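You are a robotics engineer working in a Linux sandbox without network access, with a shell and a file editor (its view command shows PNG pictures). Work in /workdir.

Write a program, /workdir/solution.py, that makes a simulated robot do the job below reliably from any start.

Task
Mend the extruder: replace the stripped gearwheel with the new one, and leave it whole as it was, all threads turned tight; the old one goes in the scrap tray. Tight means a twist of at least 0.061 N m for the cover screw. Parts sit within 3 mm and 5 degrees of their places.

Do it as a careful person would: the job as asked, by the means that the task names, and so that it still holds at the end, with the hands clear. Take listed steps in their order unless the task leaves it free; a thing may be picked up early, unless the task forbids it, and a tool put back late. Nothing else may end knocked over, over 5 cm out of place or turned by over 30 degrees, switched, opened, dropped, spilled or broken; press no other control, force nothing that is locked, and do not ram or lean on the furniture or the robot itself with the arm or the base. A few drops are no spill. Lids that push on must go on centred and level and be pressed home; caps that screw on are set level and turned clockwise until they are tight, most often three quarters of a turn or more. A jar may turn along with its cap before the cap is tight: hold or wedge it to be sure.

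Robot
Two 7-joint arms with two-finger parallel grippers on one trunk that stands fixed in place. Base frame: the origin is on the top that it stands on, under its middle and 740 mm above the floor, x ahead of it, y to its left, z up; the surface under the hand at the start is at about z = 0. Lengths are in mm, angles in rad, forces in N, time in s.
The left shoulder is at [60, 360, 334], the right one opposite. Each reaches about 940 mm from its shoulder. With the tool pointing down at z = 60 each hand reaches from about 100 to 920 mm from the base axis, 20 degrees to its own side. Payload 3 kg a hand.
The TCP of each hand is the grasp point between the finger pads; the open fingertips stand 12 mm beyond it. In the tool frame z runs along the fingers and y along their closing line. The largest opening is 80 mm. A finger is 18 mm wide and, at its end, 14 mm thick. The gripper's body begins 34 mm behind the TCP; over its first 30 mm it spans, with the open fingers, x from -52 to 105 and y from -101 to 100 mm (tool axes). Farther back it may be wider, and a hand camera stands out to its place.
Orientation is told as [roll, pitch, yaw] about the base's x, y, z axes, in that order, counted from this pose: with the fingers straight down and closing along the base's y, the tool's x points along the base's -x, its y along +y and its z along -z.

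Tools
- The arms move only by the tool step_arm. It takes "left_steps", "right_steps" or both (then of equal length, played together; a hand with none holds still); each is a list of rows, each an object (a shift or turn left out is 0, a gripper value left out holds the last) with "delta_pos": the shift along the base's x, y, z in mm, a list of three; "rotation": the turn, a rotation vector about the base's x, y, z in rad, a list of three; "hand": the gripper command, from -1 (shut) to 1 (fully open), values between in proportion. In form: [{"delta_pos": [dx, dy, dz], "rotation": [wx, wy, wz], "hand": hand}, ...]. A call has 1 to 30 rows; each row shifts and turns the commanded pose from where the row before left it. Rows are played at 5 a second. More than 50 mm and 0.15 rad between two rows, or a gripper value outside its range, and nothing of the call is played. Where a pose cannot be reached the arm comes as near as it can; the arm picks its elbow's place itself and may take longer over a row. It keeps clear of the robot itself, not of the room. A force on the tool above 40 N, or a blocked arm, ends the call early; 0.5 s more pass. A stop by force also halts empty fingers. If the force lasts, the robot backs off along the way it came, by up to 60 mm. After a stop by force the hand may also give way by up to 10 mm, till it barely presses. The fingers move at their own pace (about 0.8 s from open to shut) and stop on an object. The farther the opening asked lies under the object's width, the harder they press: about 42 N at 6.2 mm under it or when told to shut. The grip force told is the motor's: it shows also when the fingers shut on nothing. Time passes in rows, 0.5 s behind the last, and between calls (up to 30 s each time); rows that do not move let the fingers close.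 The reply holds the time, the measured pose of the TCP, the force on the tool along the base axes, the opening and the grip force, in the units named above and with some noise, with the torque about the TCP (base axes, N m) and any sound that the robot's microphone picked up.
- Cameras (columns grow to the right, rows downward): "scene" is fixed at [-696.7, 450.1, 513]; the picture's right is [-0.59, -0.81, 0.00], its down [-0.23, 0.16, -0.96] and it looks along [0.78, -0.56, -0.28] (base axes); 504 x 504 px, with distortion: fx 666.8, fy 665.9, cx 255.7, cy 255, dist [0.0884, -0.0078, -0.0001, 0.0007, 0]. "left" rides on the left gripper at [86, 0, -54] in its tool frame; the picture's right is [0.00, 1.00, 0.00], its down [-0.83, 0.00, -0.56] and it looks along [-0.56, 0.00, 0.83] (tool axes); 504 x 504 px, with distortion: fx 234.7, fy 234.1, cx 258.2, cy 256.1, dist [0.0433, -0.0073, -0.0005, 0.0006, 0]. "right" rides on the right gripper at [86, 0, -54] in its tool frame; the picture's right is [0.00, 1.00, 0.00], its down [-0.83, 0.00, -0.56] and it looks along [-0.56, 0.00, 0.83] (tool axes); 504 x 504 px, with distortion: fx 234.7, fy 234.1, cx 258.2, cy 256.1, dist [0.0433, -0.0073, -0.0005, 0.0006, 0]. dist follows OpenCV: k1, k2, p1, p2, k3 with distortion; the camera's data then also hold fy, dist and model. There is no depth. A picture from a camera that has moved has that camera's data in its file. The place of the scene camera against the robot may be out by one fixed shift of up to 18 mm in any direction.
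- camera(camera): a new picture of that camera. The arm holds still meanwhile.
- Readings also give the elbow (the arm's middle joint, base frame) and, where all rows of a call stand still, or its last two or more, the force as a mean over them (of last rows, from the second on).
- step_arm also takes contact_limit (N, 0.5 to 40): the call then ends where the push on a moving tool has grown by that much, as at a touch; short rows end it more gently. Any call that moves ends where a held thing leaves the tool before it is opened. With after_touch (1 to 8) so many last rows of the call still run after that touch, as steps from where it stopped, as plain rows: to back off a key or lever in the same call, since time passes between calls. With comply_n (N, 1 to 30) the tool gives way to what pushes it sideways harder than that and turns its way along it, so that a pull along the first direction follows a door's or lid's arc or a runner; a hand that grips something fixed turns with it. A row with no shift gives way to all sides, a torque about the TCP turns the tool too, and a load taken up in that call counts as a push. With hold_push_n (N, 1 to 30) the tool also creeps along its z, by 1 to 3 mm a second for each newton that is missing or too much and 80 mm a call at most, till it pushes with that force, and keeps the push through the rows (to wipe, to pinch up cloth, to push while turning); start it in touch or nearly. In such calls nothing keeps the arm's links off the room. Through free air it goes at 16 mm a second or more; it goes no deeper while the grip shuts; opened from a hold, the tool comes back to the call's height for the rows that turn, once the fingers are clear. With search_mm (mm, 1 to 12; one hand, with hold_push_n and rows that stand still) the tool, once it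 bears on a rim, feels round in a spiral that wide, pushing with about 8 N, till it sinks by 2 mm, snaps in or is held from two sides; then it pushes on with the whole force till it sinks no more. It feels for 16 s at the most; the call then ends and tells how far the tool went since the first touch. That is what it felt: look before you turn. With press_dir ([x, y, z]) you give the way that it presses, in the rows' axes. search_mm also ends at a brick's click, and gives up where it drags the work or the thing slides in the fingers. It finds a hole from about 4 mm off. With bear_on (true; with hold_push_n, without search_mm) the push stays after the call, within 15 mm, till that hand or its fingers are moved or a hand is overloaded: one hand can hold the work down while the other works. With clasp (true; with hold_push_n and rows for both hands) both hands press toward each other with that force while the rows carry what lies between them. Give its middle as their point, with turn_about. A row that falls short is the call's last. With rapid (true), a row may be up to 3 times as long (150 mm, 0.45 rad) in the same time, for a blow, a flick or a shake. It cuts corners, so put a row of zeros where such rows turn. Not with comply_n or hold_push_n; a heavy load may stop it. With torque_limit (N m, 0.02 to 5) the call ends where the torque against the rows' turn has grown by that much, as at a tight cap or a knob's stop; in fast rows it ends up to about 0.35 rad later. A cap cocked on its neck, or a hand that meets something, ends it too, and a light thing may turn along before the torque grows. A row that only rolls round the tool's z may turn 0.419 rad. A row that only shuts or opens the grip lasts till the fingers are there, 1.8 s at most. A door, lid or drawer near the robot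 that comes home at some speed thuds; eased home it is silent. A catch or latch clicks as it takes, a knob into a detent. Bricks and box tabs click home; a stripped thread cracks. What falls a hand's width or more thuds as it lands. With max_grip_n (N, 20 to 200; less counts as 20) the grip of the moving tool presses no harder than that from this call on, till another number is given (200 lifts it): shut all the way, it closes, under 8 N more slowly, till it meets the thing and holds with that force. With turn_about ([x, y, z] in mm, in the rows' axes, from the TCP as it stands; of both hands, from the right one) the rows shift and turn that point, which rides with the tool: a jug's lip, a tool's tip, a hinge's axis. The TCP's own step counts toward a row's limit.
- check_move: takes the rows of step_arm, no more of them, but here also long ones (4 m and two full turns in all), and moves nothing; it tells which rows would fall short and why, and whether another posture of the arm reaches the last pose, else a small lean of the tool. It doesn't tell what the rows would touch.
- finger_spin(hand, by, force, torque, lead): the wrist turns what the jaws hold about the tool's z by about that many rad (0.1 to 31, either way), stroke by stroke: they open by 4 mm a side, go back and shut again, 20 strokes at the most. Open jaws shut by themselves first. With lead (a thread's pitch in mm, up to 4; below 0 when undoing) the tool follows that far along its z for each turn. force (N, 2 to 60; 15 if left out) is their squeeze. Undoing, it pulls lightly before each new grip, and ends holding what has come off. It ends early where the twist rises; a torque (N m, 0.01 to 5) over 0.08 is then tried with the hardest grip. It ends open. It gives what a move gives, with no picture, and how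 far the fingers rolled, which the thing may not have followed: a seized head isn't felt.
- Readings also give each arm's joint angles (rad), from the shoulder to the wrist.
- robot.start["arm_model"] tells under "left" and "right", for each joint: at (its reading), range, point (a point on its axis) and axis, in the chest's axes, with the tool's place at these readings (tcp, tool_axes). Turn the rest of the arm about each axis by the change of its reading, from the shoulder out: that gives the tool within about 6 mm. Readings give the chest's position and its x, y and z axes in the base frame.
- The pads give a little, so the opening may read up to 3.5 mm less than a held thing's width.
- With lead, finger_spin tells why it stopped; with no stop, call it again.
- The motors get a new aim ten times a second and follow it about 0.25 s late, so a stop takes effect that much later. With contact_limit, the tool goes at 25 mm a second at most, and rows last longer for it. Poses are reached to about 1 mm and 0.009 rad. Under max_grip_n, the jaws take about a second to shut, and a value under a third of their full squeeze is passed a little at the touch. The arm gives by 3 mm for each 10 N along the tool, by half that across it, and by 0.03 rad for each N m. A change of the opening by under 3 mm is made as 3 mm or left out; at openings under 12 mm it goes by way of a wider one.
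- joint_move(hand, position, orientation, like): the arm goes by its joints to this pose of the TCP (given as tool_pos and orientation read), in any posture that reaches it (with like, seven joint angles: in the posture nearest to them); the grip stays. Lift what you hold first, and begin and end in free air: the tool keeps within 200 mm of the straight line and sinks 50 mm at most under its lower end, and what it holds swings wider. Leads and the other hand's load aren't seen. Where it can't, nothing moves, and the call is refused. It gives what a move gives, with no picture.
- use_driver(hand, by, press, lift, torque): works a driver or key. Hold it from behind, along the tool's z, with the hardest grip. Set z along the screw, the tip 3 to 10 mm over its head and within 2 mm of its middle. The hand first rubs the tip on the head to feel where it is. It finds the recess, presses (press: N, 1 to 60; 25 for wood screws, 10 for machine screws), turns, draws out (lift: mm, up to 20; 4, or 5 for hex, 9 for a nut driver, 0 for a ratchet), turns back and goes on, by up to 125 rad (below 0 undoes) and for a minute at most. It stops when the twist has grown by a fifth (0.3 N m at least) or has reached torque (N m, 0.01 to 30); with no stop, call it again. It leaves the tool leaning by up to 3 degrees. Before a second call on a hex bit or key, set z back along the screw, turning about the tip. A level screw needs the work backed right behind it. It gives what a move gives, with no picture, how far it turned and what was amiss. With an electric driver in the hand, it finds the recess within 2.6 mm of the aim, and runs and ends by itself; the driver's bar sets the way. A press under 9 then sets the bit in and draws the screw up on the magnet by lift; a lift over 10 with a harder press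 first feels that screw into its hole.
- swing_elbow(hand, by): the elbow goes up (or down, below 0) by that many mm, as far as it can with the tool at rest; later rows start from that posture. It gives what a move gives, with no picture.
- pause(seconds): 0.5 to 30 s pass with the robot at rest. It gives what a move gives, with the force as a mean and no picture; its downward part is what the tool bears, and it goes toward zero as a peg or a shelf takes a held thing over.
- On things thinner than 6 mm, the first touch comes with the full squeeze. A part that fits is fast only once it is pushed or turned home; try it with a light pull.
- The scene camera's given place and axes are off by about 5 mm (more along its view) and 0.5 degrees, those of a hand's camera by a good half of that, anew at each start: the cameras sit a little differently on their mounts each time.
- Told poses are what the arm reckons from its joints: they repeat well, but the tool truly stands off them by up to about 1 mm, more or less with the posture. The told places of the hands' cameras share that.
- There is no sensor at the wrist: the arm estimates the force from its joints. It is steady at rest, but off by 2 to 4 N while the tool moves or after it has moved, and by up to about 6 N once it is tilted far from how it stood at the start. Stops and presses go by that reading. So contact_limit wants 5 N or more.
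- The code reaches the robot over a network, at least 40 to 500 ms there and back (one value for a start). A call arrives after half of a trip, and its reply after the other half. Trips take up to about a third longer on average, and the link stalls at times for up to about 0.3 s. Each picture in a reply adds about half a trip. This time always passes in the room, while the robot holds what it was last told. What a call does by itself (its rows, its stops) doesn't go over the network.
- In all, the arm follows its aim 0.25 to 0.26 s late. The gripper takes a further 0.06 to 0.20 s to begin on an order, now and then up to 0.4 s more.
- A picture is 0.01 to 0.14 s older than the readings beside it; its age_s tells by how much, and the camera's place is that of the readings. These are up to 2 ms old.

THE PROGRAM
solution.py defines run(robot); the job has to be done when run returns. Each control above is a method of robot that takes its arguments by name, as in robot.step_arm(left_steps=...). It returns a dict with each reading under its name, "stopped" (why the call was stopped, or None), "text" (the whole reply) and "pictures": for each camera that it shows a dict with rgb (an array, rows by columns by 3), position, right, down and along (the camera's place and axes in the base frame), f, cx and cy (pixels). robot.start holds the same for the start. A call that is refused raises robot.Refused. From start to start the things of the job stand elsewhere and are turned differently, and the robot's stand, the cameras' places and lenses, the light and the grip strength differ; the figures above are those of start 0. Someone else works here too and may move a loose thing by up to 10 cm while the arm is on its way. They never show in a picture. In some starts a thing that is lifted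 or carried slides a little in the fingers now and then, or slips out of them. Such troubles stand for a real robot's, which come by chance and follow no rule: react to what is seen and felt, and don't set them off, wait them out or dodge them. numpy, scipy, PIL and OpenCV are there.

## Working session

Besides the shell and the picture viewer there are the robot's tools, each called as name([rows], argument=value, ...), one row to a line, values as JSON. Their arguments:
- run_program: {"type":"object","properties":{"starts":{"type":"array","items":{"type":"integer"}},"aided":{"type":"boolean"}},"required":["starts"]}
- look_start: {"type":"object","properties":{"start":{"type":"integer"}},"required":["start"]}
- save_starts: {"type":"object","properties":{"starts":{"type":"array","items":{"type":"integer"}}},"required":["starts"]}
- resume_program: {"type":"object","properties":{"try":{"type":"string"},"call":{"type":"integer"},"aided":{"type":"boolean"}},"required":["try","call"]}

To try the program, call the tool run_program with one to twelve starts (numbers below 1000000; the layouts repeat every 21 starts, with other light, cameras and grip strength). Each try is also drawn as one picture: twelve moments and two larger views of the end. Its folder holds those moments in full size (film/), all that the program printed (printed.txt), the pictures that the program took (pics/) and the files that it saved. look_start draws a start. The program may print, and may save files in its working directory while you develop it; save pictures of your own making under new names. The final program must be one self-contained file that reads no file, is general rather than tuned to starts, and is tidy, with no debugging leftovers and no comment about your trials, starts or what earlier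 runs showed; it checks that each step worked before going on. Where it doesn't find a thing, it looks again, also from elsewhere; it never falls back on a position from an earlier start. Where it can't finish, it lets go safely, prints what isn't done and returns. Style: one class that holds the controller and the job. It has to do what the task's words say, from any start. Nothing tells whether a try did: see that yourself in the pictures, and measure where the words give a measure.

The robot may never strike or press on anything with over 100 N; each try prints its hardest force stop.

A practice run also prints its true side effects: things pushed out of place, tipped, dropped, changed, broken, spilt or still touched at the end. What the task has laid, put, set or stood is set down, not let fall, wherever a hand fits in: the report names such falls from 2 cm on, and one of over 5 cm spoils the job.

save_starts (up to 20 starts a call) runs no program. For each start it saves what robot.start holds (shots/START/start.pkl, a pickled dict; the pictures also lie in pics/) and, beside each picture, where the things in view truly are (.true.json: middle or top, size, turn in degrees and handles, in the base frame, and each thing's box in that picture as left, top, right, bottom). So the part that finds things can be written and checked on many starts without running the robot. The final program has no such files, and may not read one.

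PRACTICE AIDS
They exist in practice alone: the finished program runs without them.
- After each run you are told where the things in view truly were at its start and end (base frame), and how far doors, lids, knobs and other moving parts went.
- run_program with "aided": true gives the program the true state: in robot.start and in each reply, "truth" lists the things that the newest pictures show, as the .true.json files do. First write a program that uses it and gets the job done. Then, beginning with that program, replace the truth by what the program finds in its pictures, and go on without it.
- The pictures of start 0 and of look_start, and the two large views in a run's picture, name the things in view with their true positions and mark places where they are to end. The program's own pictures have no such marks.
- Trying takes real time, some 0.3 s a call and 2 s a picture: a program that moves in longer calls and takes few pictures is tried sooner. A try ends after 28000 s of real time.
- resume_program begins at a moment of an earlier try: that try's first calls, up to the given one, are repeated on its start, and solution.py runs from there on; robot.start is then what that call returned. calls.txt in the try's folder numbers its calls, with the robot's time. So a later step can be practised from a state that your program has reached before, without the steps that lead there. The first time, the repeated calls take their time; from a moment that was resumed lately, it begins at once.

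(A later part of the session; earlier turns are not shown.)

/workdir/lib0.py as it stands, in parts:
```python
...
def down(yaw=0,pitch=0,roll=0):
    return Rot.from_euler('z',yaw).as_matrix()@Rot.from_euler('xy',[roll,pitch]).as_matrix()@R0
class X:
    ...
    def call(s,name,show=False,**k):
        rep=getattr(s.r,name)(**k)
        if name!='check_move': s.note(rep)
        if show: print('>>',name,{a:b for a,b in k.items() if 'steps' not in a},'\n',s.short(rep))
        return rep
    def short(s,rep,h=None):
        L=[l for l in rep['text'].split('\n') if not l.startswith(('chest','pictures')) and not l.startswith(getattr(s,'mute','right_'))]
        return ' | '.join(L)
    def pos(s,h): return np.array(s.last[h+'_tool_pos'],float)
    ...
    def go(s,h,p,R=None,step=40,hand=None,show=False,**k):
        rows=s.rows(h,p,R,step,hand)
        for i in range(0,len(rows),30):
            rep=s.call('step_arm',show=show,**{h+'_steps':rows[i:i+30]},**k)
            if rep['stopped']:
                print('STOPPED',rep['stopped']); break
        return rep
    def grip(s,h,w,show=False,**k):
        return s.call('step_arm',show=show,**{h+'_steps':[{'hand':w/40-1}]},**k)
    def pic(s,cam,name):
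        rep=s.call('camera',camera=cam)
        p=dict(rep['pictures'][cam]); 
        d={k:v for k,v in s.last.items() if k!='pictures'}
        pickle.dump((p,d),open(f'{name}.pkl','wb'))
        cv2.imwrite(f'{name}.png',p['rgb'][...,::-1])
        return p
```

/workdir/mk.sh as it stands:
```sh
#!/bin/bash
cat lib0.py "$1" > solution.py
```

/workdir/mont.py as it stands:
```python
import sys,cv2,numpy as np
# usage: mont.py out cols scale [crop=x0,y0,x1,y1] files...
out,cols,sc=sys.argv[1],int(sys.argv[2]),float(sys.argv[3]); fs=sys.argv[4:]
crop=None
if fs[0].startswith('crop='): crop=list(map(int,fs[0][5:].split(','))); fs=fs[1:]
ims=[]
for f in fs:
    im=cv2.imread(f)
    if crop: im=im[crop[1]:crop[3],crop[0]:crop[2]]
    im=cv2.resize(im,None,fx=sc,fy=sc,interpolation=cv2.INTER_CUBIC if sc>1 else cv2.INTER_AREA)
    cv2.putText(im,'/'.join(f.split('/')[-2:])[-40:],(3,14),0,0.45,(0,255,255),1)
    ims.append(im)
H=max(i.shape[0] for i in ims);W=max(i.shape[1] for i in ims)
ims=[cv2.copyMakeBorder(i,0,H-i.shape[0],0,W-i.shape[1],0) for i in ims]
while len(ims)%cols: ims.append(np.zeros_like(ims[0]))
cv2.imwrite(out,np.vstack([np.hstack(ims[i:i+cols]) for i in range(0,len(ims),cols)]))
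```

```bash
cd /workdir; cat > e2.py <<'E'
def tr(x,names=('screw','cover','gearwheel')):
    for t in x.last['truth']:
        if any(n in t['name'] for n in names): print('   T',t['name'],t.get('centre'),t.get('yaw'),t.get('tilt'),t.get('foot_top_z'))
def run(robot):
    x=X(robot); h='left'
    p=x.pos('right')
    x.mute='left'
    x.go('right',[p[0],p[1],450],down(),show=True)
    x.go('right',[250,-800,450],down(-1.0),show=True)
    x.mute='right_'
    p=x.pos(h)
    x.go(h,[p[0],p[1],330],down())
    x.go(h,[253,-178,330],down())
    x.go(h,[253,-178,120],down(),hand=-1); x.grip(h,0,show=True); x.pic(h,'shut')
    x.grip(h,20,show=True); x.pic(h,'o20')
    x.go(h,[253,-178,100],down(),show=True)
    x.go(h,[253,-178,91],down(),show=True); x.pic(h,'at'); tr(x)
    x.call('finger_spin',show=True,hand=h,by=-6.28,force=30,lead=-0.7)
    x.pic(h,'sp1'); tr(x)
    x.call('finger_spin',show=True,hand=h,by=-31,force=20,lead=-0.7)
    x.pic(h,'sp2'); tr(x)
E
./mk.sh e2.py
```

```text
(no output)
```

run_program(starts=[6], aided=true)

```text
start 6: the program ran to its end; ended at 118 s after 16 calls; force stops 0; side effects: none; picture: runs/005_start6/film.png
truly, at the start (base frame, mm): gearwheel middle [318.0, -357.0, 16.0], turned 18.0 degrees; extruder cover middle [253.0, -205.0, 70.0], turned -90.0 degrees; cover screw middle [253.0, -178.0, 75.0], turned -90.0 degrees; cover screw middle [253.0, -232.0, 75.0], turned -90.0 degrees; stripped gearwheel middle [253.0, -210.0, 62.0], turned -90.0 degrees; scrap top [248.0, -55.0, 4.0], turned -90.0 degrees; red hex driver middle [270.0, -441.0, 78.0], turned -88.0 degrees; blue hex driver middle [363.0, 90.0, 83.0], turned -90.0 degrees; extruder leaflet middle [478.0, -230.0, 133.0], turned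 -84.0 degrees; tool stand middle [235.0, -396.0, 23.0], turned -88.0 degrees; purple knob middle [225.0, -551.0, 10.0], turned -75.0 degrees; fan grille middle [258.0, 105.0, 16.0], turned -90.0 degrees; scrap tray middle [248.0, -55.0, 13.0], turned -90.0 degrees; front cowl middle [345.0, 205.0, 15.0], turned -90.0 degrees; extruder body middle [253.0, -205.0, 37.0], turned -90.0 degrees; print head leaflet middle [532.0, 335.0, 133.0], turned -90.0 degrees
truly, at the end (base frame, mm): gearwheel middle [318.0, -357.0, 16.0], turned 18.0 degrees; extruder cover middle [254.0, -204.0, 70.0], turned -90.0 degrees; cover screw middle [254.0, -177.0, 78.0], turned 151.0 degrees; cover screw middle [254.0, -231.0, 75.0], turned -90.0 degrees; stripped gearwheel middle [254.0, -209.0, 62.0], turned -90.0 degrees; scrap top [248.0, -55.0, 4.0], turned -90.0 degrees; extruder body middle [254.0, -204.0, 37.0], turned -90.0 degrees; scrap tray middle [248.0, -55.0, 13.0], turned -90.0 degrees; extruder leaflet middle [478.0, -230.0, 133.0], turned -84.0 degrees; tool stand middle [235.0, -396.0, 23.0], turned -88.0 degrees; red hex driver middle [270.0, -441.0, 78.0], turned -88.0 degrees; blue hex driver middle [363.0, 90.0, 83.0], turned -90.0 degrees; fan grille middle [258.0, 105.0, 16.0], turned -90.0 degrees; cowl screw middle [253.0, 179.0, 17.0], turned -90.0 degrees; front cowl middle [345.0, 205.0, 15.0], turned -90.0 degrees; cowl screw middle [253.0, 221.0, 17.0], turned -90.0 degrees
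nts allow a turn about the tool's z of: [5.585, -1.222]
>> step_arm {} 
 t: 14.1 | left_tool_pos: [253.2, -178.2, 90.5] | left_orientation: [-0.002, -0.002, 0.002] | left_contact_force: [-1.0, 0.1, 3.4] | left_torque: [-0.03, -0.11, -0.1] | left_gripper_width: 20.0 | left_grasp_force: 0.1 | left_joint angles: [0.941, 0.473, 0.278, 2.133, -0.236, 0.562, 1.389] | left_elbow: [168.0, 172.9, 579.2] | left joints allow a turn about the tool's z of: [5.585, -1.396]
   T gearwheel [318.0, -357.0, 16.0] 18.0 0 [0.0, 31.0]
   T extruder cover [253.0, -205.0, 70.0] -90.0 0 [63.0, 78.0]
   T cover screw [253.0, -178.0, 75.0] -90.0 0 [68.0, 83.0]
   T cover screw [253.0, -232.0, 75.0] -90.0 0 [68.0, 83.0]
   T stripped gearwheel [253.0, -210.0, 62.0] -90.0 0 [46.0, 77.0]
   T cowl screw [253.0, 179.0, 17.0] -90.0 0 [9.0, 24.0]
>> finger_spin {'hand': 'left', 'by': -6.28, 'force': 30, 'lead': -0.7} 
 t: 46.8 | left_tool_pos: [253.8, -177.8, 93.1] | left_orientation: [0.005, -0.002, 0.0] | left_contact_force: [0.3, -0.1, 0.4] | left_mean force: [0.25, -0.12, 0.52] | left_torque: [-0.01, -0.01, -0.05] | left_gripper_width: 13.3 | left_grasp_force: 0.1 | left_joint angles: [1.297, 0.45, -0.07, 2.135, 0.051, 0.562, 1.192] | left_elbow: [122.9, 157.9, 582.9] | fingers rolled: -6.283 | strokes: 3
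   T gearwheel [318.0, -357.0, 16.0] 18.0 0 [0.0, 31.0]
   T extruder cover [254.0, -205.0, 70.0] -90.0 0 [62.0, 78.0]
   T cover screw [254.0, -178.0, 76.0] -90.0 0 [69.0, 84.0]
   T cover screw [253.0, -232.0, 75.0] -90.0 0 [68.0, 83.0]
   T stripped gearwheel [253.0, -210.0, 62.0] -90.0 0 [46.0, 77.0]
   T cowl screw [253.0, 179.0, 17.0] -90.0 0 [9.0, 24.0]
>> finger_spin {'hand': 'left', 'by': -31, 'force': 20, 'lead': -0.7} 
 t: 117.2 | left_tool_pos: [253.9, -177.5, 95.4] | left_orientation: [0.002, 0.007, 1.071] | left_contact_force: [-0.2, 0.0, 0.9] | left_mean force: [-0.19, -0.11, 0.97] | left_torque: [-0.07, -0.01, -0.08] | left_gripper_width: 13.3 | left_grasp_force: 0.0 | left_joint angles: [1.613, 0.476, -0.379, 2.133, 0.325, 0.581, 2.072] | left_elbow: [81.1, 146.1, 580.0] | fingers rolled: -16.755 | strokes: 6
   T gearwheel [318.0, -357.0, 16.0] 18.0 0 [0.0, 31.0]
   T extruder cover [254.0, -204.0, 70.0] -90.0 0 [62.0, 78.0]
   T cover screw [254.0, -177.0, 78.0] 151.0 0 [71.0, 86.0]
   T cover screw [254.0, -231.0, 75.0] -90.0 0 [68.0, 83.0]
   T stripped gearwheel [254.0, -209.0, 62.0] -90.0 0 [46.0, 77.0]
   T cowl screw [253.0, 179.0, 17.0] -90.0 0 [9.0, 24.0]
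```

```bash
cd /workdir; d=runs/005_start6; cat $d/calls.txt | cut -c1-200; head -8 $d/printed.txt | cut -c1-500; python3 mont.py tmp/a.png 3 2.2 crop=140,220,380,460 $d/shut.png $d/o20.png $d/at.png $d/sp1.png $d/sp2.png
```

```text
1 1.4 s step_arm
2 4.3 s step_arm
3 5.4 s step_arm
4 7.7 s step_arm
5 9.6 s step_arm
6 10.5 s step_arm
7 10.7 s camera
8 11.9 s step_arm
9 12.1 s camera
10 13.2 s step_arm
11 14.1 s step_arm
12 14.3 s camera
13 46.8 s finger_spin
14 47.0 s camera
15 117.2 s finger_spin
16 117.5 s camera
>> step_arm {} 
 t: 1.4 | right_tool_pos: [335.5, -413.6, 450.1] | right_orientation: [0.0, -0.002, 0.0] | right_contact_force: [-0.7, 0.5, -1.8] | right_torque: [0.1, -0.19, -0.32] | right_gripper_width: 80.0 | right_grasp_force: 0.0 | right_joint angles: [0.075, -0.915, -0.176, 2.52, -0.14, 1.527, -0.026] | right_elbow: [-139.0, -390.0, 590.9] | right joints allow a turn about the tool's z of: [3.491, -4.712]
>> step_arm {} 
 t: 4.3 | right_tool_pos: [249.2, -800.4, 450.2] | right_orientation: [0.0, 0.0, -0.997] | right_contact_force: [0.5, 0.1, -0.2] | right_torque: [0.01, 0.15, -0.16] | right_gripper_width: 80.0 | right_grasp_force: 0.1 | right_joint angles: [-0.25, -0.386, -0.778, 2.042, -0.272, 1.388, 0.058] | right_elbow: [-17.0, -399.8, 649.0] | right joints allow a turn about the tool's z of: [2.094, -4.363]
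>> step_arm {} 
 t: 10.5 | left_tool_pos: [253.9, -178.0, 120.1] | left_orientation: [0.0, 0.004, -0.005] | left_contact_force: [-0.2, -0.2, 0.4] | left_mean force: [-0.16, -0.2, 0.38] | left_torque: [-0.07, 0.01, 0.01] | left_gripper_width: 0.0 | left_grasp_force: 24.5 | left_joint angles: [0.916, 0.41, 0.304, 2.138, -0.202, 0.621, 1.356] | left_elbow: [161.0, 188.1, 592.8] | left joints allow a turn about the tool's z of: [5.585, -1.222]
>> step_arm {} 
 t: 11.9 | left_tool_pos: [253.9, -178.0, 120.0] | left_orientation: [0.0, 0.004, -0.005] | left_contact_force: [-0.1, -0.3, 0.3] | left_mean force: [-0.17, -0.21, 0.37] | left_torque: [-0.06, 0.01, 0.01] | left_gripper_width: 20.0 | left_grasp_force: 0.0 | left_joint angles: [0.916, 0.41, 0.304, 2.138, -0.202, 0.621, 1.356] | left_elbow: [161.0, 188.1, 592.8] | left joints allow a turn about the tool's z of: [5.585, -1.222]
```

View /workdir/tmp/a.png

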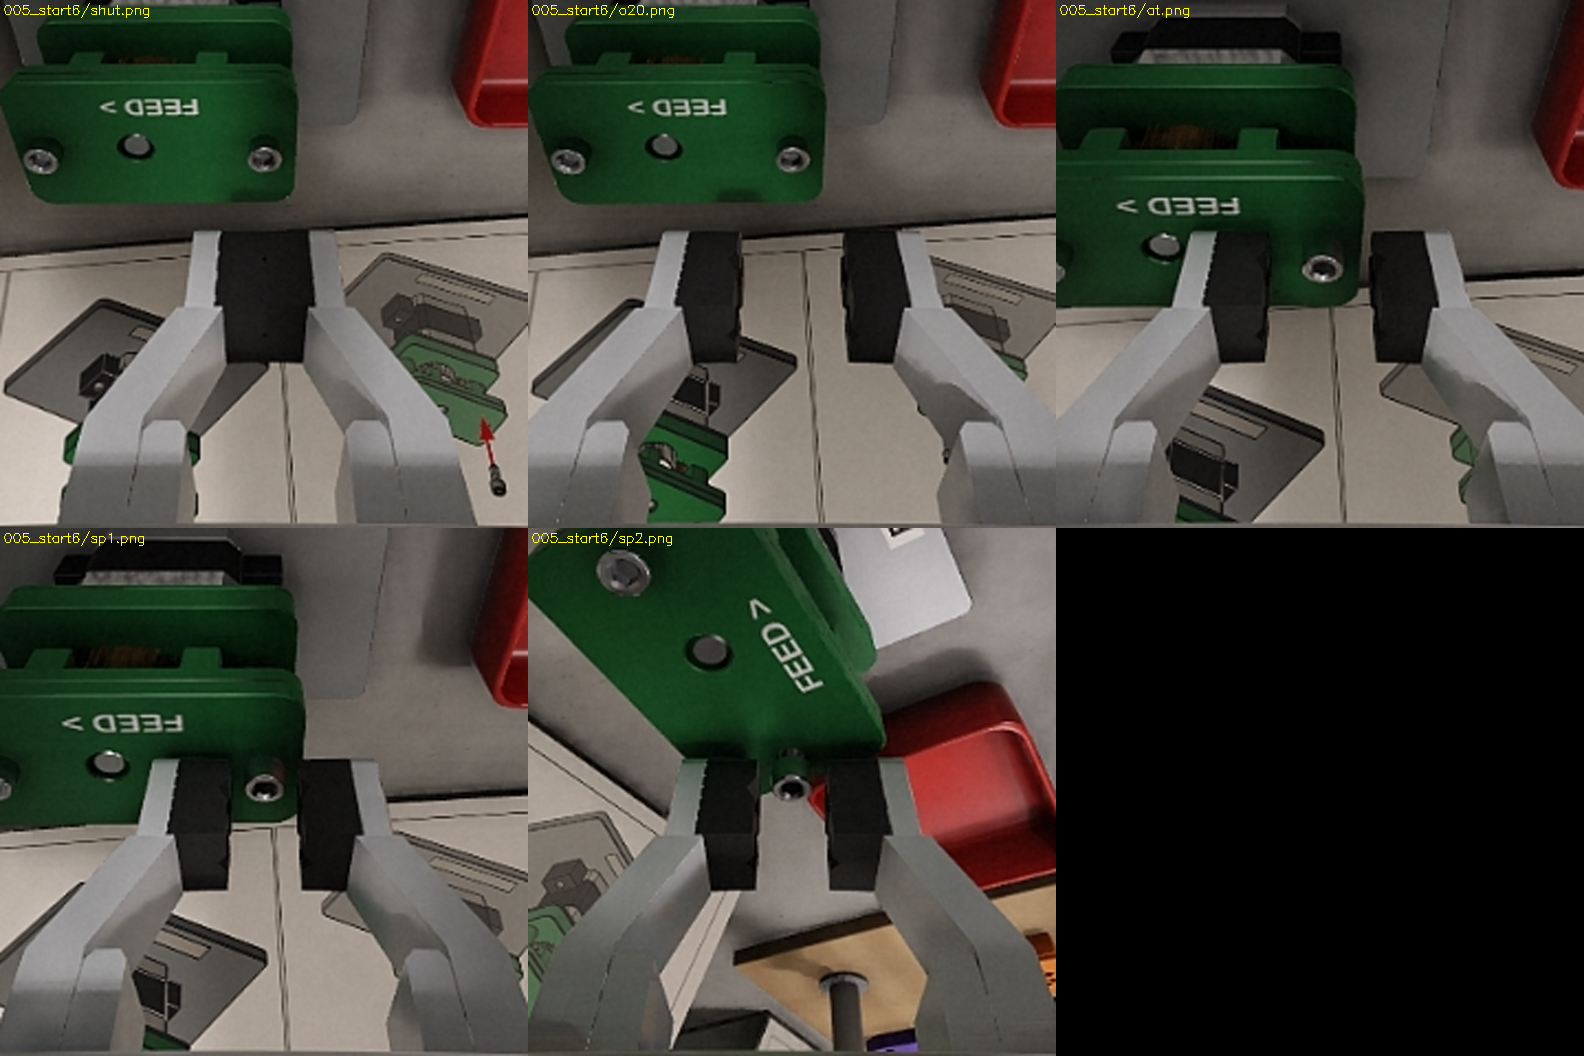

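```bash
cd /workdir; cat >> lib0.py <<'E'
def tr(x,names=('cover screw','extruder cover','extruder body','gearwheel')):
    print('   T',' ; '.join(f"{t['name'].split()[-1][:4] if 'strip' not in t['name'] else 'old'} {[int(v) for v in t['centre']]} y{t.get('yaw')} t{t.get('tilt')}" for t in x.last.get('truth',[]) if any(n in t['name'] for n in names)))
E
python3 - <<'E'
s=open('/workdir/lib0.py').read()
s=s.replace("return ' | '.join(L)","return ' | '.join(l.replace('left_','').replace('right_','') for l in L if not any(w in l for w in getattr(s,'hide',('elbow','joint angles','joints allow'))))")
open('/workdir/lib0.py','w').write(s)
E
cat > e3.py <<'E'
import time
def run(robot):
    x=X(robot); h='left'
    t0=time.time()
    print(robot.start.keys())
    x.call('pause',seconds=0.5,show=True)
    x.go(h,[254,-177.3,94],down(),show=True)
    for k in range(3):
        rep=x.call('finger_spin',show=True,hand=h,by=-31,force=20,lead=-0.8)
        print('wall',time.time()-t0)
        x.pic(h,f'sp{k}'); tr(x)
        if x.last['left_grasp_force']>3: break
    print(rep['text'])
    p=x.pos(h)
    x.go(h,p+[0,0,20],step=10,show=True); x.pic(h,'up'); tr(x)
E
./mk.sh e3.py
```

```text
(no output)
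```

resume_program(try="005_start6", call=16, aided=true)

```text
start 6: the program ran to its end; ended at 178 s after 6 calls; force stops 0; side effects: ex screw1 is still touched; picture: runs/006_start6/film.png
truly, at the start (base frame, mm): gearwheel middle [318.0, -357.0, 16.0], turned 18.0 degrees; extruder cover middle [253.0, -205.0, 70.0], turned -90.0 degrees; cover screw middle [253.0, -178.0, 75.0], turned -90.0 degrees; cover screw middle [253.0, -232.0, 75.0], turned -90.0 degrees; stripped gearwheel middle [253.0, -210.0, 62.0], turned -90.0 degrees; scrap top [248.0, -55.0, 4.0], turned -90.0 degrees; red hex driver middle [270.0, -441.0, 78.0], turned -88.0 degrees; blue hex driver middle [363.0, 90.0, 83.0], turned -90.0 degrees; extruder leaflet middle [478.0, -230.0, 133.0], turned -84.0 degrees; tool stand middle [235.0, -396.0, 23.0], turned -88.0 degrees; purple knob middle [225.0, -551.0, 10.0], turned -75.0 degrees; fan grille middle [258.0, 105.0, 16.0], turned -90.0 degrees; scrap tray middle [248.0, -55.0, 13.0], turned -90.0 degrees; front cowl middle [345.0, 205.0, 15.0], turned -90.0 degrees; extruder body middle [253.0, -205.0, 37.0], turned -90.0 degrees; print head leaflet middle [532.0, 335.0, 133.0], turned -90.0 degrees
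truly, at the end (base frame, mm): gearwheel middle [318.0, -357.0, 16.0], turned 18.0 degrees; extruder cover middle [254.0, -204.0, 70.0], turned -90.0 degrees; cover screw middle [254.0, -177.0, 105.0], turned -148.0 degrees; cover screw middle [254.0, -231.0, 75.0], turned -90.0 degrees; stripped gearwheel middle [254.0, -209.0, 62.0], turned -91.0 degrees; scrap top [248.0, -55.0, 4.0], turned -90.0 degrees; extruder body middle [254.0, -204.0, 37.0], turned -90.0 degrees; scrap tray middle [248.0, -55.0, 13.0], turned -90.0 degrees; extruder leaflet middle [478.0, -230.0, 133.0], turned -84.0 degrees; tool stand middle [235.0, -396.0, 23.0], turned -88.0 degrees; red hex driver middle [270.0, -441.0, 78.0], turned -88.0 degrees; blue hex driver middle [363.0, 90.0, 83.0], turned -90.0 degrees; fan grille middle [258.0, 105.0, 16.0], turned -90.0 degrees; cowl screw middle [253.0, 179.0, 17.0], turned -90.0 degrees; front cowl middle [345.0, 205.0, 15.0], turned -90.0 degrees; cowl screw middle [253.0, 221.0, 17.0], turned -90.0 degrees
t angles', 'left_elbow', 'right_tool_pos', 'right_orientation', 'right_contact_force', 'right_torque', 'right_gripper_width', 'right_grasp_force', 'right_joint angles', 'right_elbow', 'chest position', 'chest axes', 'taken', 'truth', 'pictures', 'arm_model'])
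>> pause {'seconds': 0.5} 
 t: 118.8 | tool_pos: [253.8, -177.6, 95.5] | orientation: [0.002, 0.007, 1.072] | contact_force: [-0.2, -0.1, 0.9] | mean force: [-0.2, -0.04, 0.89] | torque: [-0.06, -0.02, -0.08] | gripper_width: 13.3 | grasp_force: 0.1
>> step_arm {} 
 t: 121.1 | tool_pos: [253.8, -177.6, 94.2] | orientation: [-0.002, 0.002, 0.0] | contact_force: [-0.8, 0.5, 1.5] | torque: [-0.13, -0.01, 0.02] | gripper_width: 13.3 | grasp_force: 0.0
>> finger_spin {'hand': 'left', 'by': -31, 'force': 20, 'lead': -0.8} 
 t: 176.3 | tool_pos: [254.1, -177.1, 101.3] | orientation: [0.002, 0.002, 1.07] | contact_force: [-0.7, 1.5, 0.4] | torque: [-0.29, 0.04, 0.0] | gripper_width: 6.3 | grasp_force: 29.8 | fingers rolled: -13.614 | strokes: 5 | stopped: it has come off its thread and is still held
wall 98.62816071510315
   T gear [318, -357, 16] y18.0 t0 ; cove [254, -204, 70] y-90.0 t0 ; scre [254, -177, 84] y-148.0 t0 ; scre [254, -231, 75] y-90.0 t0 ; old [254, -209, 62] y-91.0 t0 ; body [254, -204, 37] y-90.0 t0
t: 176.3
left_tool_pos: [254.1, -177.1, 101.3]
left_orientation: [0.002, 0.002, 1.07]
left_contact_force: [-0.7, 1.5, 0.4]
left_torque: [-0.29, 0.04, 0.0]
left_gripper_width: 6.3
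left_grasp_force: 29.8
left_joint angles: [1.712, 0.485, -0.478, 2.129, 0.387, 0.609, 2.028]
left_elbow: [68.3, 145.1, 579.0]
right_tool_pos: [249.7, -800.0, 450.1]
right_orientation: [0.001, 0.002, -0.997]
right_contact_force: [0.2, -0.6, -1.0]
right_torque: [-0.08, -0.03, -0.13]
right_gripper_width: 80.0
right_grasp_force: 0.1
right_joint angles: [-0.251, -0.386, -0.775, 2.042, -0.269, 1.389, 0.059]
right_elbow: [-17.0, -400.1, 649.1]
chest position: [-0.0, 0.1, 333.9]
chest axes: [[1.0, 0.0, 0.0], [0.0, 1.0, 0.0], [0.0, 0.0, 1.0]]
fingers rolled: -13.614
strokes: 5
stopped: it has come off its thread and is still held
>> step_arm {} 
 t: 177.7 | tool_pos: [254.1, -177.4, 121.7] | orientation: [0.002, 0.004, 1.07] | contact_force: [-1.6, 1.0, -0.6] | torque: [-0.12, -0.08, -0.04] | gripper_width: 6.3 | grasp_force: 29.3
   T gear [318, -357, 16] y18.0 t0 ; cove [254, -204, 70] y-90.0 t0 ; scre [254, -177, 105] y-148.0 t0 ; scre [254, -231, 75] y-90.0 t0 ; old [254, -209, 62] y-91.0 t0 ; body [254, -204, 37] y-90.0 t0
```

```bash
cd /workdir; cat runs/006_start6/calls.txt | tail -7; cat > e4.py <<'E'
import time
def run(robot):
    x=X(robot); h='left'
    t0=time.time()
    x.call('pause',seconds=0.5,show=True)
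    x.go(h,[254.1,-177.2,103],down(),show=True); x.pic(h,'a'); tr(x)
    x.go(h,[254.1,-177.2,95],step=1,show=True,contact_limit=5); x.pic(h,'b'); tr(x)
    print('wall',time.time()-t0)
    for k in range(4):
        rep=x.call('finger_spin',show=True,hand=h,by=31,force=20,lead=0.8,torque=0.1)
        print('wall',time.time()-t0)
        x.pic(h,f'sp{k}'); tr(x)
        if rep['stopped']: break
    print(rep['text'])
E
./mk.sh e4.py
```

```text
16 117.5 s camera
17 118.8 s pause
18 121.1 s step_arm
19 176.3 s finger_spin
20 176.5 s camera
21 177.7 s step_arm
22 177.9 s camera
```

resume_program(try="006_start6", call=22, aided=true)

```text
start 6: the program ran to its end; ended at 310 s after 9 calls; force stops 0; side effects: none; picture: runs/007_start6/film.png
truly, at the start (base frame, mm): gearwheel middle [318.0, -357.0, 16.0], turned 18.0 degrees; extruder cover middle [253.0, -205.0, 70.0], turned -90.0 degrees; cover screw middle [253.0, -178.0, 75.0], turned -90.0 degrees; cover screw middle [253.0, -232.0, 75.0], turned -90.0 degrees; stripped gearwheel middle [253.0, -210.0, 62.0], turned -90.0 degrees; scrap top [248.0, -55.0, 4.0], turned -90.0 degrees; red hex driver middle [270.0, -441.0, 78.0], turned -88.0 degrees; blue hex driver middle [363.0, 90.0, 83.0], turned -90.0 degrees; extruder leaflet middle [478.0, -230.0, 133.0], turned -84.0 degrees; tool stand middle [235.0, -396.0, 23.0], turned -88.0 degrees; purple knob middle [225.0, -551.0, 10.0], turned -75.0 degrees; fan grille middle [258.0, 105.0, 16.0], turned -90.0 degrees; scrap tray middle [248.0, -55.0, 13.0], turned -90.0 degrees; front cowl middle [345.0, 205.0, 15.0], turned -90.0 degrees; extruder body middle [253.0, -205.0, 37.0], turned -90.0 degrees; print head leaflet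 middle [532.0, 335.0, 133.0], turned -90.0 degrees
truly, at the end (base frame, mm): gearwheel middle [318.0, -357.0, 16.0], turned 18.0 degrees; extruder cover middle [254.0, -195.0, 70.0], turned -91.0 degrees; cover screw middle [255.0, -168.0, 75.0], turned -99.0 degrees; cover screw middle [254.0, -221.0, 75.0], turned -91.0 degrees; stripped gearwheel middle [254.0, -199.0, 62.0], turned -91.0 degrees; scrap top [248.0, -55.0, 4.0], turned -90.0 degrees; extruder body middle [254.0, -195.0, 37.0], turned -91.0 degrees; scrap tray middle [248.0, -55.0, 13.0], turned -90.0 degrees; extruder leaflet middle [478.0, -230.0, 133.0], turned -84.0 degrees; tool stand middle [235.0, -396.0, 23.0], turned -88.0 degrees; red hex driver middle [270.0, -441.0, 78.0], turned -88.0 degrees; blue hex driver middle [363.0, 90.0, 83.0], turned -90.0 degrees; fan grille middle [258.0, 105.0, 16.0], turned -90.0 degrees; cowl screw middle [253.0, 179.0, 17.0], turned -90.0 degrees; front cowl middle [345.0, 205.0, 15.0], turned -90.0 degrees
 184.2 | tool_pos: [253.5, -176.9, 96.9] | orientation: [-0.002, 0.004, 0.005] | contact_force: [0.2, 0.1, 5.3] | torque: [-0.03, 0.2, 0.14] | gripper_width: 6.3 | grasp_force: 29.2
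   T gear [318, -357, 16] y18.0 t0 ; cove [254, -204, 70] y-90.0 t0 ; scre [254, -177, 80] y151.0 t0 ; scre [253, -231, 75] y-90.0 t0 ; old [253, -209, 62] y-90.0 t0 ; body [254, -204, 37] y-90.0 t0
wall 15.183160305023193
>> finger_spin {'hand': 'left', 'by': 31, 'force': 20, 'lead': 0.8, 'torque': 0.1} 
 t: 244.9 | tool_pos: [252.8, -174.8, 95.0] | orientation: [-0.009, -0.005, 1.01] | contact_force: [-0.8, 0.2, 0.7] | mean force: [-1.08, 0.65, 0.71] | torque: [-0.16, -0.05, 0.09] | gripper_width: 13.5 | grasp_force: 0.0 | fingers rolled: 20.944 | strokes: 7
wall 128.95283842086792
   T gear [318, -357, 16] y18.0 t0 ; cove [253, -202, 70] y-89.0 t0 ; scre [253, -175, 77] y28.0 t0 ; scre [253, -229, 75] y-89.0 t0 ; old [253, -206, 62] y-89.0 t0 ; body [253, -202, 37] y-89.0 t0
>> finger_spin {'hand': 'left', 'by': 31, 'force': 20, 'lead': 0.8, 'torque': 0.1} 
 t: 309.1 | tool_pos: [255.0, -167.4, 93.3] | orientation: [-0.002, 0.009, 2.906] | contact_force: [-1.9, 0.3, -0.4] | mean force: [-1.83, 0.36, -0.42] | torque: [-0.24, -0.1, -0.03] | gripper_width: 13.3 | grasp_force: 0.1 | fingers rolled: 14.434 | strokes: 7 | stopped: the twist at the wrist rose to the torque asked for
wall 254.7600178718567
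   T gear [318, -357, 16] y18.0 t0 ; cove [254, -195, 70] y-91.0 t0 ; scre [255, -168, 75] y-99.0 t0 ; scre [254, -221, 75] y-91.0 t0 ; old [254, -199, 62] y-91.0 t0 ; body [254, -195, 37] y-91.0 t0
t: 309.1
left_tool_pos: [255.0, -167.4, 93.3]
left_orientation: [-0.002, 0.009, 2.906]
left_contact_force: [-1.9, 0.3, -0.4]
left_mean force: [-1.83, 0.36, -0.42]
left_torque: [-0.24, -0.1, -0.03]
left_gripper_width: 13.3
left_grasp_force: 0.1
left_joint angles: [0.452, 0.588, 0.75, 2.138, -0.679, 0.661, -1.702]
left_elbow: [238.1, 210.9, 563.1]
right_tool_pos: [249.7, -800.0, 450.1]
right_orientation: [0.001, 0.002, -0.997]
right_contact_force: [-0.1, -0.7, -1.0]
right_mean force: [-0.12, -0.74, -1.03]
right_torque: [-0.07, -0.01, -0.05]
right_gripper_width: 80.0
right_grasp_force: 0.1
right_joint angles: [-0.253, -0.384, -0.775, 2.044, -0.269, 1.388, 0.058]
right_elbow: [-16.1, -399.8, 649.0]
chest position: [-0.0, 0.1, 333.9]
chest axes: [[1.0, 0.0, 0.0], [0.0, 1.0, 0.0], [0.0, 0.0, 1.0]]
fingers rolled: 14.434
strokes: 7
stopped: the twist at the wrist rose to the torque asked for
```

```bash
cd /workdir; cat runs/007_start6/printed.txt | cut -c1-420
```

```text
>> pause {'seconds': 0.5} 
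 t: 179.2 | tool_pos: [254.4, -177.1, 121.9] | orientation: [0.002, 0.002, 1.07] | contact_force: [-1.8, 0.7, -0.3] | mean force: [-1.74, 0.72, -0.32] | torque: [-0.08, -0.11, -0.04] | gripper_width: 6.3 | grasp_force: 29.6
>> step_arm {} 
 t: 181.6 | tool_pos: [254.5, -177.5, 102.5] | orientation: [-0.004, 0.004, 0.003] | contact_force: [0.7, -1.0, 1.8] | torque: [-0.05, 0.19, -0.05] | gripper_width: 6.3 | grasp_force: 29.3
   T gear [318, -357, 16] y18.0 t0 ; cove [254, -204, 70] y-90.0 t0 ; scre [255, -178, 86] y151.0 t0 ; scre [254, -231, 75] y-90.0 t0 ; old [254, -209, 62] y-91.0 t0 ; body [254, -204, 37] y-90.0 t0
>> step_arm {'contact_limit': 5} 
 t: 184.2 | tool_pos: [253.5, -176.9, 96.9] | orientation: [-0.002, 0.004, 0.005] | contact_force: [0.2, 0.1, 5.3] | torque: [-0.03, 0.2, 0.14] | gripper_width: 6.3 | grasp_force: 29.2
   T gear [318, -357, 16] y18.0 t0 ; cove [254, -204, 70] y-90.0 t0 ; scre [254, -177, 80] y151.0 t0 ; scre [253, -231, 75] y-90.0 t0 ; old [253, -209, 62] y-90.0 t0 ; body [254, -204, 37] y-90.0 t0
wall 15.183160305023193
>> finger_spin {'hand': 'left', 'by': 31, 'force': 20, 'lead': 0.8, 'torque': 0.1} 
 t: 244.9 | tool_pos: [252.8, -174.8, 95.0] | orientation: [-0.009, -0.005, 1.01] | contact_force: [-0.8, 0.2, 0.7] | mean force: [-1.08, 0.65, 0.71] | torque: [-0.16, -0.05, 0.09] | gripper_width: 13.5 | grasp_force: 0.0 | fingers rolled: 20.944 | strokes: 7
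wall 128.95283842086792
   T gear [318, -357, 16] y18.0 t0 ; cove [253, -202, 70] y-89.0 t0 ; scre [253, -175, 77] y28.0 t0 ; scre [253, -229, 75] y-89.0 t0 ; old [253, -206, 62] y-89.0 t0 ; body [253, -202, 37] y-89.0 t0
>> finger_spin {'hand': 'left', 'by': 31, 'force': 20, 'lead': 0.8, 'torque': 0.1} 
 t: 309.1 | tool_pos: [255.0, -167.4, 93.3] | orientation: [-0.002, 0.009, 2.906] | contact_force: [-1.9, 0.3, -0.4] | mean force: [-1.83, 0.36, -0.42] | torque: [-0.24, -0.1, -0.03] | gripper_width: 13.3 | grasp_force: 0.1 | fingers rolled: 14.434 | strokes: 7 | stopped: the twist at the wrist rose to the torque asked for
wall 254.7600178718567
   T gear [318, -357, 16] y18.0 t0 ; cove [254, -195, 70] y-91.0 t0 ; scre [255, -168, 75] y-99.0 t0 ; scre [254, -221, 75] y-91.0 t0 ; old [254, -199, 62] y-91.0 t0 ; body [254, -195, 37] y-91.0 t0
t: 309.1
left_tool_pos: [255.0, -167.4, 93.3]
left_orientation: [-0.002, 0.009, 2.906]
left_contact_force: [-1.9, 0.3, -0.4]
left_mean force: [-1.83, 0.36, -0.42]
left_torque: [-0.24, -0.1, -0.03]
left_gripper_width: 13.3
left_grasp_force: 0.1
left_joint angles: [0.452, 0.588, 0.75, 2.138, -0.679, 0.661, -1.702]
left_elbow: [238.1, 210.9, 563.1]
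right_tool_pos: [249.7, -800.0, 450.1]
right_orientation: [0.001, 0.002, -0.997]
right_contact_force: [-0.1, -0.7, -1.0]
right_mean force: [-0.12, -0.74, -1.03]
right_torque: [-0.07, -0.01, -0.05]
right_gripper_width: 80.0
right_grasp_force: 0.1
right_joint angles: [-0.253, -0.384, -0.775, 2.044, -0.269, 1.388, 0.058]
right_elbow: [-16.1, -399.8, 649.0]
chest position: [-0.0, 0.1, 333.9]
chest axes: [[1.0, 0.0, 0.0], [0.0, 1.0, 0.0], [0.0, 0.0, 1.0]]
fingers rolled: 14.434
strokes: 7
stopped: the twist at the wrist rose to the torque asked for
```

```bash
cd /workdir; cat > e5.py <<'E'
import time
def run(robot):
    x=X(robot); h='left'
    print('wall0',time.time())
    p=x.pos('right'); q=x.pos(h)
    x.call('step_arm',right_steps=[{'delta_pos':[0,0,(450-p[2])/5]}]*5,left_steps=[{'delta_pos':[0,0,(380-q[2])/5]}]*5)
    x.go('right',[200,-820,450],down(-1.0),step=48)
    x.go(h,[290,-180,380],down(0,0.45),step=48); x.pic(h,'over1'); 
    T={t['name']:t for t in x.last['truth'] if 'centre' in t}
    x.go(h,[330,-290,340],down(0,0.35),step=48,show=True); x.pic(h,'over2')
    T.update({t['name']:t for t in x.last['truth'] if 'centre' in t})
    e=np.array(T['extruder cover']['centre']); g=np.array(T['gearwheel']['centre'])
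    x.go(h,[e[0]+20,e[1],220],down(0,0.0),step=48,show=True)
    x.go(h,[e[0]+30,e[1],120],down(0,0.0),step=48,show=True); x.pic(h,'ex')
    x.go(h,[e[0]+20,e[1],220],down(0,0.0),step=48)
    x.go(h,[g[0],g[1],220],down(0,0.0),step=48,show=True); x.pic(h,'gear')
    print('wall1',time.time())
E
./mk.sh e5.py
```

```text
(no output)
```

run_program(starts=[21,23,24,26,28,30,34,35,36,37,38,40], aided=true)

```text
start 21: the program ran to its end; ended at 17 s after 12 calls; force stops 0; side effects: none; picture: runs/008_start21/film.png
truly, at the start (base frame, mm): gearwheel middle [137.0, -228.0, 16.0], turned -177.0 degrees; extruder cover middle [253.0, -305.0, 70.0], turned -90.0 degrees; cover screw middle [253.0, -332.0, 75.0], turned -90.0 degrees; stripped gearwheel middle [253.0, -310.0, 62.0], turned -90.0 degrees; scrap top [248.0, -155.0, 4.0], turned -90.0 degrees; blue hex driver middle [363.0, -10.0, 83.0], turned -90.0 degrees; extruder leaflet middle [467.0, -303.0, 133.0], turned -84.0 degrees; purple knob middle [225.0, -651.0, 10.0], turned -75.0 degrees; tool stand middle [163.0, -477.0, 23.0], turned -78.0 degrees; brown mailer left lid wing middle [276.0, -752.0, 2.0], turned to 0.0 degrees (shut 90.0, open 0.0); extruder body middle [253.0, -305.0, 37.0], turned -90.0 degrees; print head leaflet middle [532.0, 235.0, 133.0], turned -90.0 degrees; brown mailer left back ear middle [185.0, -738.0, 2.0], turned to 0.0 degrees (shut 90.0, open 0.0); mailer leaflet middle [554.0, -860.0, 133.0], turned -90.0 degrees; brown mailer left inner wall middle [95.0, -668.0, 2.0], turned to 0.0 degrees (shut 90.0, open 0.0); front cowl middle [345.0, 105.0, 15.0], turned -90.0 degrees
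truly, at the end (base frame, mm): gearwheel middle [137.0, -228.0, 16.0], turned -177.0 degrees; extruder cover middle [253.0, -305.0, 70.0], turned -90.0 degrees; cover screw middle [253.0, -278.0, 75.0], turned -90.0 degrees; cover screw middle [253.0, -332.0, 75.0], turned -90.0 degrees; stripped gearwheel middle [253.0, -310.0, 62.0], turned -90.0 degrees; scrap top [248.0, -155.0, 4.0], turned -90.0 degrees; extruder body middle [253.0, -305.0, 37.0], turned -90.0 degrees; extruder leaflet middle [467.0, -303.0, 133.0], turned -84.0 degrees; red hex driver middle [205.0, -515.0, 78.0], turned -78.0 degrees; scrap tray middle [248.0, -155.0, 13.0], turned -90.0 degrees; tool stand middle [163.0, -477.0, 23.0], turned -78.0 degrees; blue hex driver middle [363.0, -10.0, 83.0], turned -90.0 degrees; fan grille middle [258.0, 5.0, 16.0], turned -90.0 degrees; purple knob middle [225.0, -651.0, 10.0], turned -75.0 degrees; cowl screw middle [253.0, 79.0, 17.0], turned -90.0 degrees
truly, parts that move: brown mailer left lid wing turns from 90 (shut) to 0 (open) degrees: 0 at the start, 0 to 0 on the way, 0 at the end; brown mailer left back ear turns from 90 (shut) to 0 (open) degrees: 0 at the start, 0 to 0 on the way, 0 at the end; brown mailer left inner wall turns from 90 (shut) to 0 (open) degrees: 0 at the start, 0 to 0 on the way, 0 at the end
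wall0 1798364243.2382324
>> step_arm {} 
 t: 9.2 | tool_pos: [329.1, -289.5, 340.0] | orientation: [0.002, 0.356, 0.002] | contact_force: [-0.6, 0.4, 1.4] | torque: [-0.03, -0.08, -0.03] | gripper_width: 79.9 | grasp_force: 0.1
>> step_arm {} 
 t: 10.7 | tool_pos: [292.9, -299.9, 262.0] | orientation: [-0.002, 0.125, -0.003] | contact_force: [-1.3, -1.3, 1.2] | torque: [0.3, -0.16, -0.04] | gripper_width: 79.9 | grasp_force: 0.1 | left hand out of reach, approached as far as the arm can: row 3 (row 3: the arm would meet the other arm; short by 44.0 mm and 0.122 rad)
>> step_arm {} 
 t: 13.1 | tool_pos: [283.2, -305.4, 120.2] | orientation: [0.007, 0.0, 0.002] | contact_force: [0.4, 0.4, -0.5] | torque: [0.06, 0.08, -0.08] | gripper_width: 79.9 | grasp_force: 0.0
>> step_arm {} 
 t: 16.7 | tool_pos: [265.6, -301.2, 219.8] | orientation: [-0.004, -0.002, 0.002] | contact_force: [-0.7, -0.4, 0.2] | torque: [0.12, -0.13, -0.15] | gripper_width: 79.9 | grasp_force: 0.1 | left hand out of reach, approached as far as the arm can: row 1 (row 1: the arm would meet the other arm; short by 32.0 mm and 0.0 rad)
wall1 1798364267.186153

start 23: the program ran to its end; ended at 17 s after 12 calls; force stops 0; side effects: none; picture: runs/008_start23/film.png
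truly, at the start (base frame, mm): gearwheel middle [339.0, -247.0, 16.0], turned 176.0 degrees; extruder cover middle [253.0, -405.0, 70.0], turned -90.0 degrees; cover screw middle [253.0, -378.0, 75.0], turned -90.0 degrees; cover screw middle [253.0, -432.0, 75.0], turned -90.0 degrees; stripped gearwheel middle [253.0, -410.0, 62.0], turned -90.0 degrees; red hex driver middle [204.0, -612.0, 78.0], turned -70.0 degrees; brown mailer left inner wall middle [95.0, -768.0, 2.0], turned to 0.0 degrees (shut 90.0, open 0.0); brown mailer left wall top middle [95.0, -800.0, 2.0], turned to 0.0 degrees (shut 90.0, open 0.0); brown mailer left outer wall middle [95.0, -832.0, 2.0], turned to 0.0 degrees (shut 90.0, open 0.0); brown mailer left front ear middle [6.0, -838.0, 2.0], turned to -0.0 degrees (shut 90.0, open 0.0); brown mailer left back ear middle [185.0, -838.0, 2.0], turned to 0.0 degrees (shut 90.0, open 0.0); blue hex driver middle [363.0, -110.0, 83.0], turned -90.0 degrees; purple knob middle [225.0, -751.0, 10.0], turned -75.0 degrees; print head leaflet middle [532.0, 135.0, 133.0], turned -90.0 degrees; brown mailer middle [95.0, -960.0, 2.0], turned -90.0 degrees; brown mailer front wall middle [5.0, -960.0, 2.0], turned to 0.0 degrees (shut 90.0, open 0.0)
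truly, at the end (base frame, mm): gearwheel middle [339.0, -247.0, 16.0], turned 176.0 degrees; extruder cover middle [253.0, -405.0, 70.0], turned -90.0 degrees; cover screw middle [253.0, -378.0, 75.0], turned -90.0 degrees; cover screw middle [253.0, -432.0, 75.0], turned -90.0 degrees; stripped gearwheel middle [253.0, -410.0, 62.0], turned -90.0 degrees; scrap top [248.0, -255.0, 4.0], turned -90.0 degrees; blue hex driver middle [363.0, -110.0, 83.0], turned -90.0 degrees; scrap tray middle [248.0, -255.0, 13.0], turned -90.0 degrees; extruder leaflet middle [475.0, -424.0, 133.0], turned -92.0 degrees; fan grille middle [258.0, -95.0, 16.0], turned -90.0 degrees; extruder body middle [253.0, -405.0, 37.0], turned -90.0 degrees; front cowl middle [345.0, 5.0, 15.0], turned -90.0 degrees; cowl screw middle [253.0, 21.0, 17.0], turned -90.0 degrees; red hex driver middle [204.0, -612.0, 78.0], turned -70.0 degrees; print head jig middle [308.0, 135.0, 33.0], turned -90.0 degrees; tool stand middle [157.0, -580.0, 23.0], turned -70.0 degrees
truly, parts that move: brown mailer left inner wall turns from 90 (shut) to 0 (open) degrees: 0 at the start, 0 to 0 on the way, 0 at the end; brown mailer left wall top turns from 90 (shut) to 0 (open) degrees: 0 at the start, 0 to 0 on the way, 0 at the end; brown mailer left outer wall turns from 90 (shut) to 0 (open) degrees: 0 at the start, 0 to 0 on the way, 0 at the end; brown mailer left front ear turns from 90 (shut) to 0 (open) degrees: -0 at the start, -0 to -0 on the way, -0 at the end; brown mailer left back ear turns from 90 (shut) to 0 (open) degrees: 0 at the start, 0 to 0 on the way, 0 at the end; brown mailer front wall turns from 90 (shut) to 0 (open) degrees: 0 at the start, 0 to 0 on the way, 0 at the end
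wall0 1798364245.1345303
>> step_arm {} 
 t: 9.2 | tool_pos: [329.7, -289.7, 340.1] | orientation: [0.0, 0.349, 0.0] | contact_force: [-2.6, 0.4, 1.3] | torque: [-0.19, -0.26, -0.09] | gripper_width: 79.9 | grasp_force: 0.1
>> step_arm {} 
 t: 11.3 | tool_pos: [304.9, -340.6, 287.0] | orientation: [0.002, 0.196, 0.002] | contact_force: [-0.5, 1.4, 0.4] | torque: [-0.17, 0.0, 0.0] | gripper_width: 79.9 | grasp_force: 0.1 | left hand out of reach, approached as far as the arm can: row 2 (row 2: the arm would meet the other arm; short by 10.0 mm and 0.017 rad)
>> step_arm {} 
 t: 12.5 | tool_pos: [304.4, -341.2, 286.3] | orientation: [0.0, 0.194, 0.002] | contact_force: [-1.0, 1.1, -0.3] | torque: [-0.01, -0.17, -0.02] | gripper_width: 79.9 | grasp_force: 0.1 | left hand out of reach, approached as far as the arm can: row 1 (row 1: the arm would meet the other arm; short by 45.0 mm and 0.052 rad)
>> step_arm {} 
 t: 15.9 | tool_pos: [339.9, -246.5, 220.5] | orientation: [-0.005, 0.002, -0.005] | contact_force: [-1.6, -0.3, 1.3] | torque: [0.03, -0.22, 0.06] | gripper_width: 79.9 | grasp_force: 0.0
wall1 1798364268.2939162

start 24: the program ran to its end; ended at 18 s after 12 calls; force stops 0; side effects: none; picture: runs/008_start24/film.png
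truly, at the start (base frame, mm): extruder cover middle [203.0, -155.0, 70.0], turned -90.0 degrees; cover screw middle [203.0, -128.0, 75.0], turned -90.0 degrees; stripped gearwheel middle [203.0, -160.0, 62.0], turned -90.0 degrees; scrap top [198.0, -5.0, 4.0], turned -90.0 degrees; extruder leaflet middle [450.0, -171.0, 133.0], turned -87.0 degrees; red hex driver middle [265.0, -379.0, 78.0], turned -85.0 degrees; mailer leaflet middle [504.0, -710.0, 133.0], turned -90.0 degrees; blue hex driver middle [313.0, 140.0, 83.0], turned -90.0 degrees; brown mailer left lid wing middle [226.0, -602.0, 2.0], turned to 0.0 degrees (shut 90.0, open 0.0); brown mailer tuck flap middle [310.0, -710.0, 2.0], turned to -0.0 degrees (shut 90.0, open 0.0); tool stand middle [227.0, -336.0, 23.0], turned -85.0 degrees; brown mailer lid middle [225.0, -710.0, 2.0], turned to -0.0 degrees (shut 90.0, open 0.0); extruder body middle [203.0, -155.0, 37.0], turned -90.0 degrees
truly, at the end (base frame, mm): gearwheel middle [39.0, -180.0, 16.0], turned 84.0 degrees; extruder cover middle [203.0, -155.0, 70.0], turned -90.0 degrees; cover screw middle [203.0, -128.0, 75.0], turned -90.0 degrees; cover screw middle [203.0, -182.0, 75.0], turned -90.0 degrees; stripped gearwheel middle [203.0, -160.0, 62.0], turned -90.0 degrees; scrap top [198.0, -5.0, 4.0], turned -90.0 degrees; extruder body middle [203.0, -155.0, 37.0], turned -90.0 degrees; red hex driver middle [265.0, -379.0, 78.0], turned -85.0 degrees; scrap tray middle [198.0, -5.0, 13.0], turned -90.0 degrees; tool stand middle [227.0, -336.0, 23.0], turned -85.0 degrees; extruder leaflet middle [450.0, -171.0, 133.0], turned -87.0 degrees; blue hex driver middle [313.0, 140.0, 83.0], turned -90.0 degrees; fan grille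 middle [208.0, 155.0, 16.0], turned -90.0 degrees; brown mailer right lid wing middle [226.0, -818.0, 2.0], turned to 0.0 degrees (shut 90.0, open 0.0)
truly, parts that move: brown mailer left lid wing turns from 90 (shut) to 0 (open) degrees: 0 at the start, 0 to 0 on the way, 0 at the end; brown mailer tuck flap turns from 90 (shut) to 0 (open) degrees: -0 at the start, -0 to -0 on the way, -0 at the end; brown mailer lid turns from 90 (shut) to 0 (open) degrees: -0 at the start, -0 to -0 on the way, -0 at the end; brown mailer right lid wing turns from 90 (shut) to 0 (open) degrees: 0 at the start, 0 to 0 on the way, 0 at the end; brown mailer left inner wall turns from 90 (shut) to 0 (open) degrees: 0 at the start, 0 to 0 on the way, 0 at the end
wall0 1798364304.6090655
>> step_arm {} 
 t: 9.3 | tool_pos: [331.0, -290.1, 339.4] | orientation: [0.007, 0.353, -0.002] | contact_force: [0.2, -2.7, 1.0] | torque: [0.09, 0.0, -0.08] | gripper_width: 80.1 | grasp_force: 0.1
>> step_arm {} 
 t: 12.2 | tool_pos: [222.6, -154.6, 220.0] | orientation: [-0.004, -0.002, 0.007] | contact_force: [-0.7, -0.7, -0.2] | torque: [0.02, -0.01, 0.09] | gripper_width: 80.1 | grasp_force: 0.1
>> step_arm {} 
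 t: 13.7 | tool_pos: [232.4, -155.2, 119.3] | orientation: [0.0, 0.0, -0.003] | contact_force: [-1.1, -0.3, 0.6] | torque: [0.01, -0.15, 0.18] | gripper_width: 80.1 | grasp_force: 0.0
>> step_arm {} 
 t: 17.1 | tool_pos: [177.7, -161.4, 220.7] | orientation: [-0.002, -0.002, -0.003] | contact_force: [-0.3, -1.3, 0.7] | torque: [0.18, -0.03, 0.17] | gripper_width: 80.1 | grasp_force: 0.0 | left hand out of reach, approached as far as the arm can: row 2 (row 2: the arm would meet the other arm; short by 47.0 mm and 0.0 rad)
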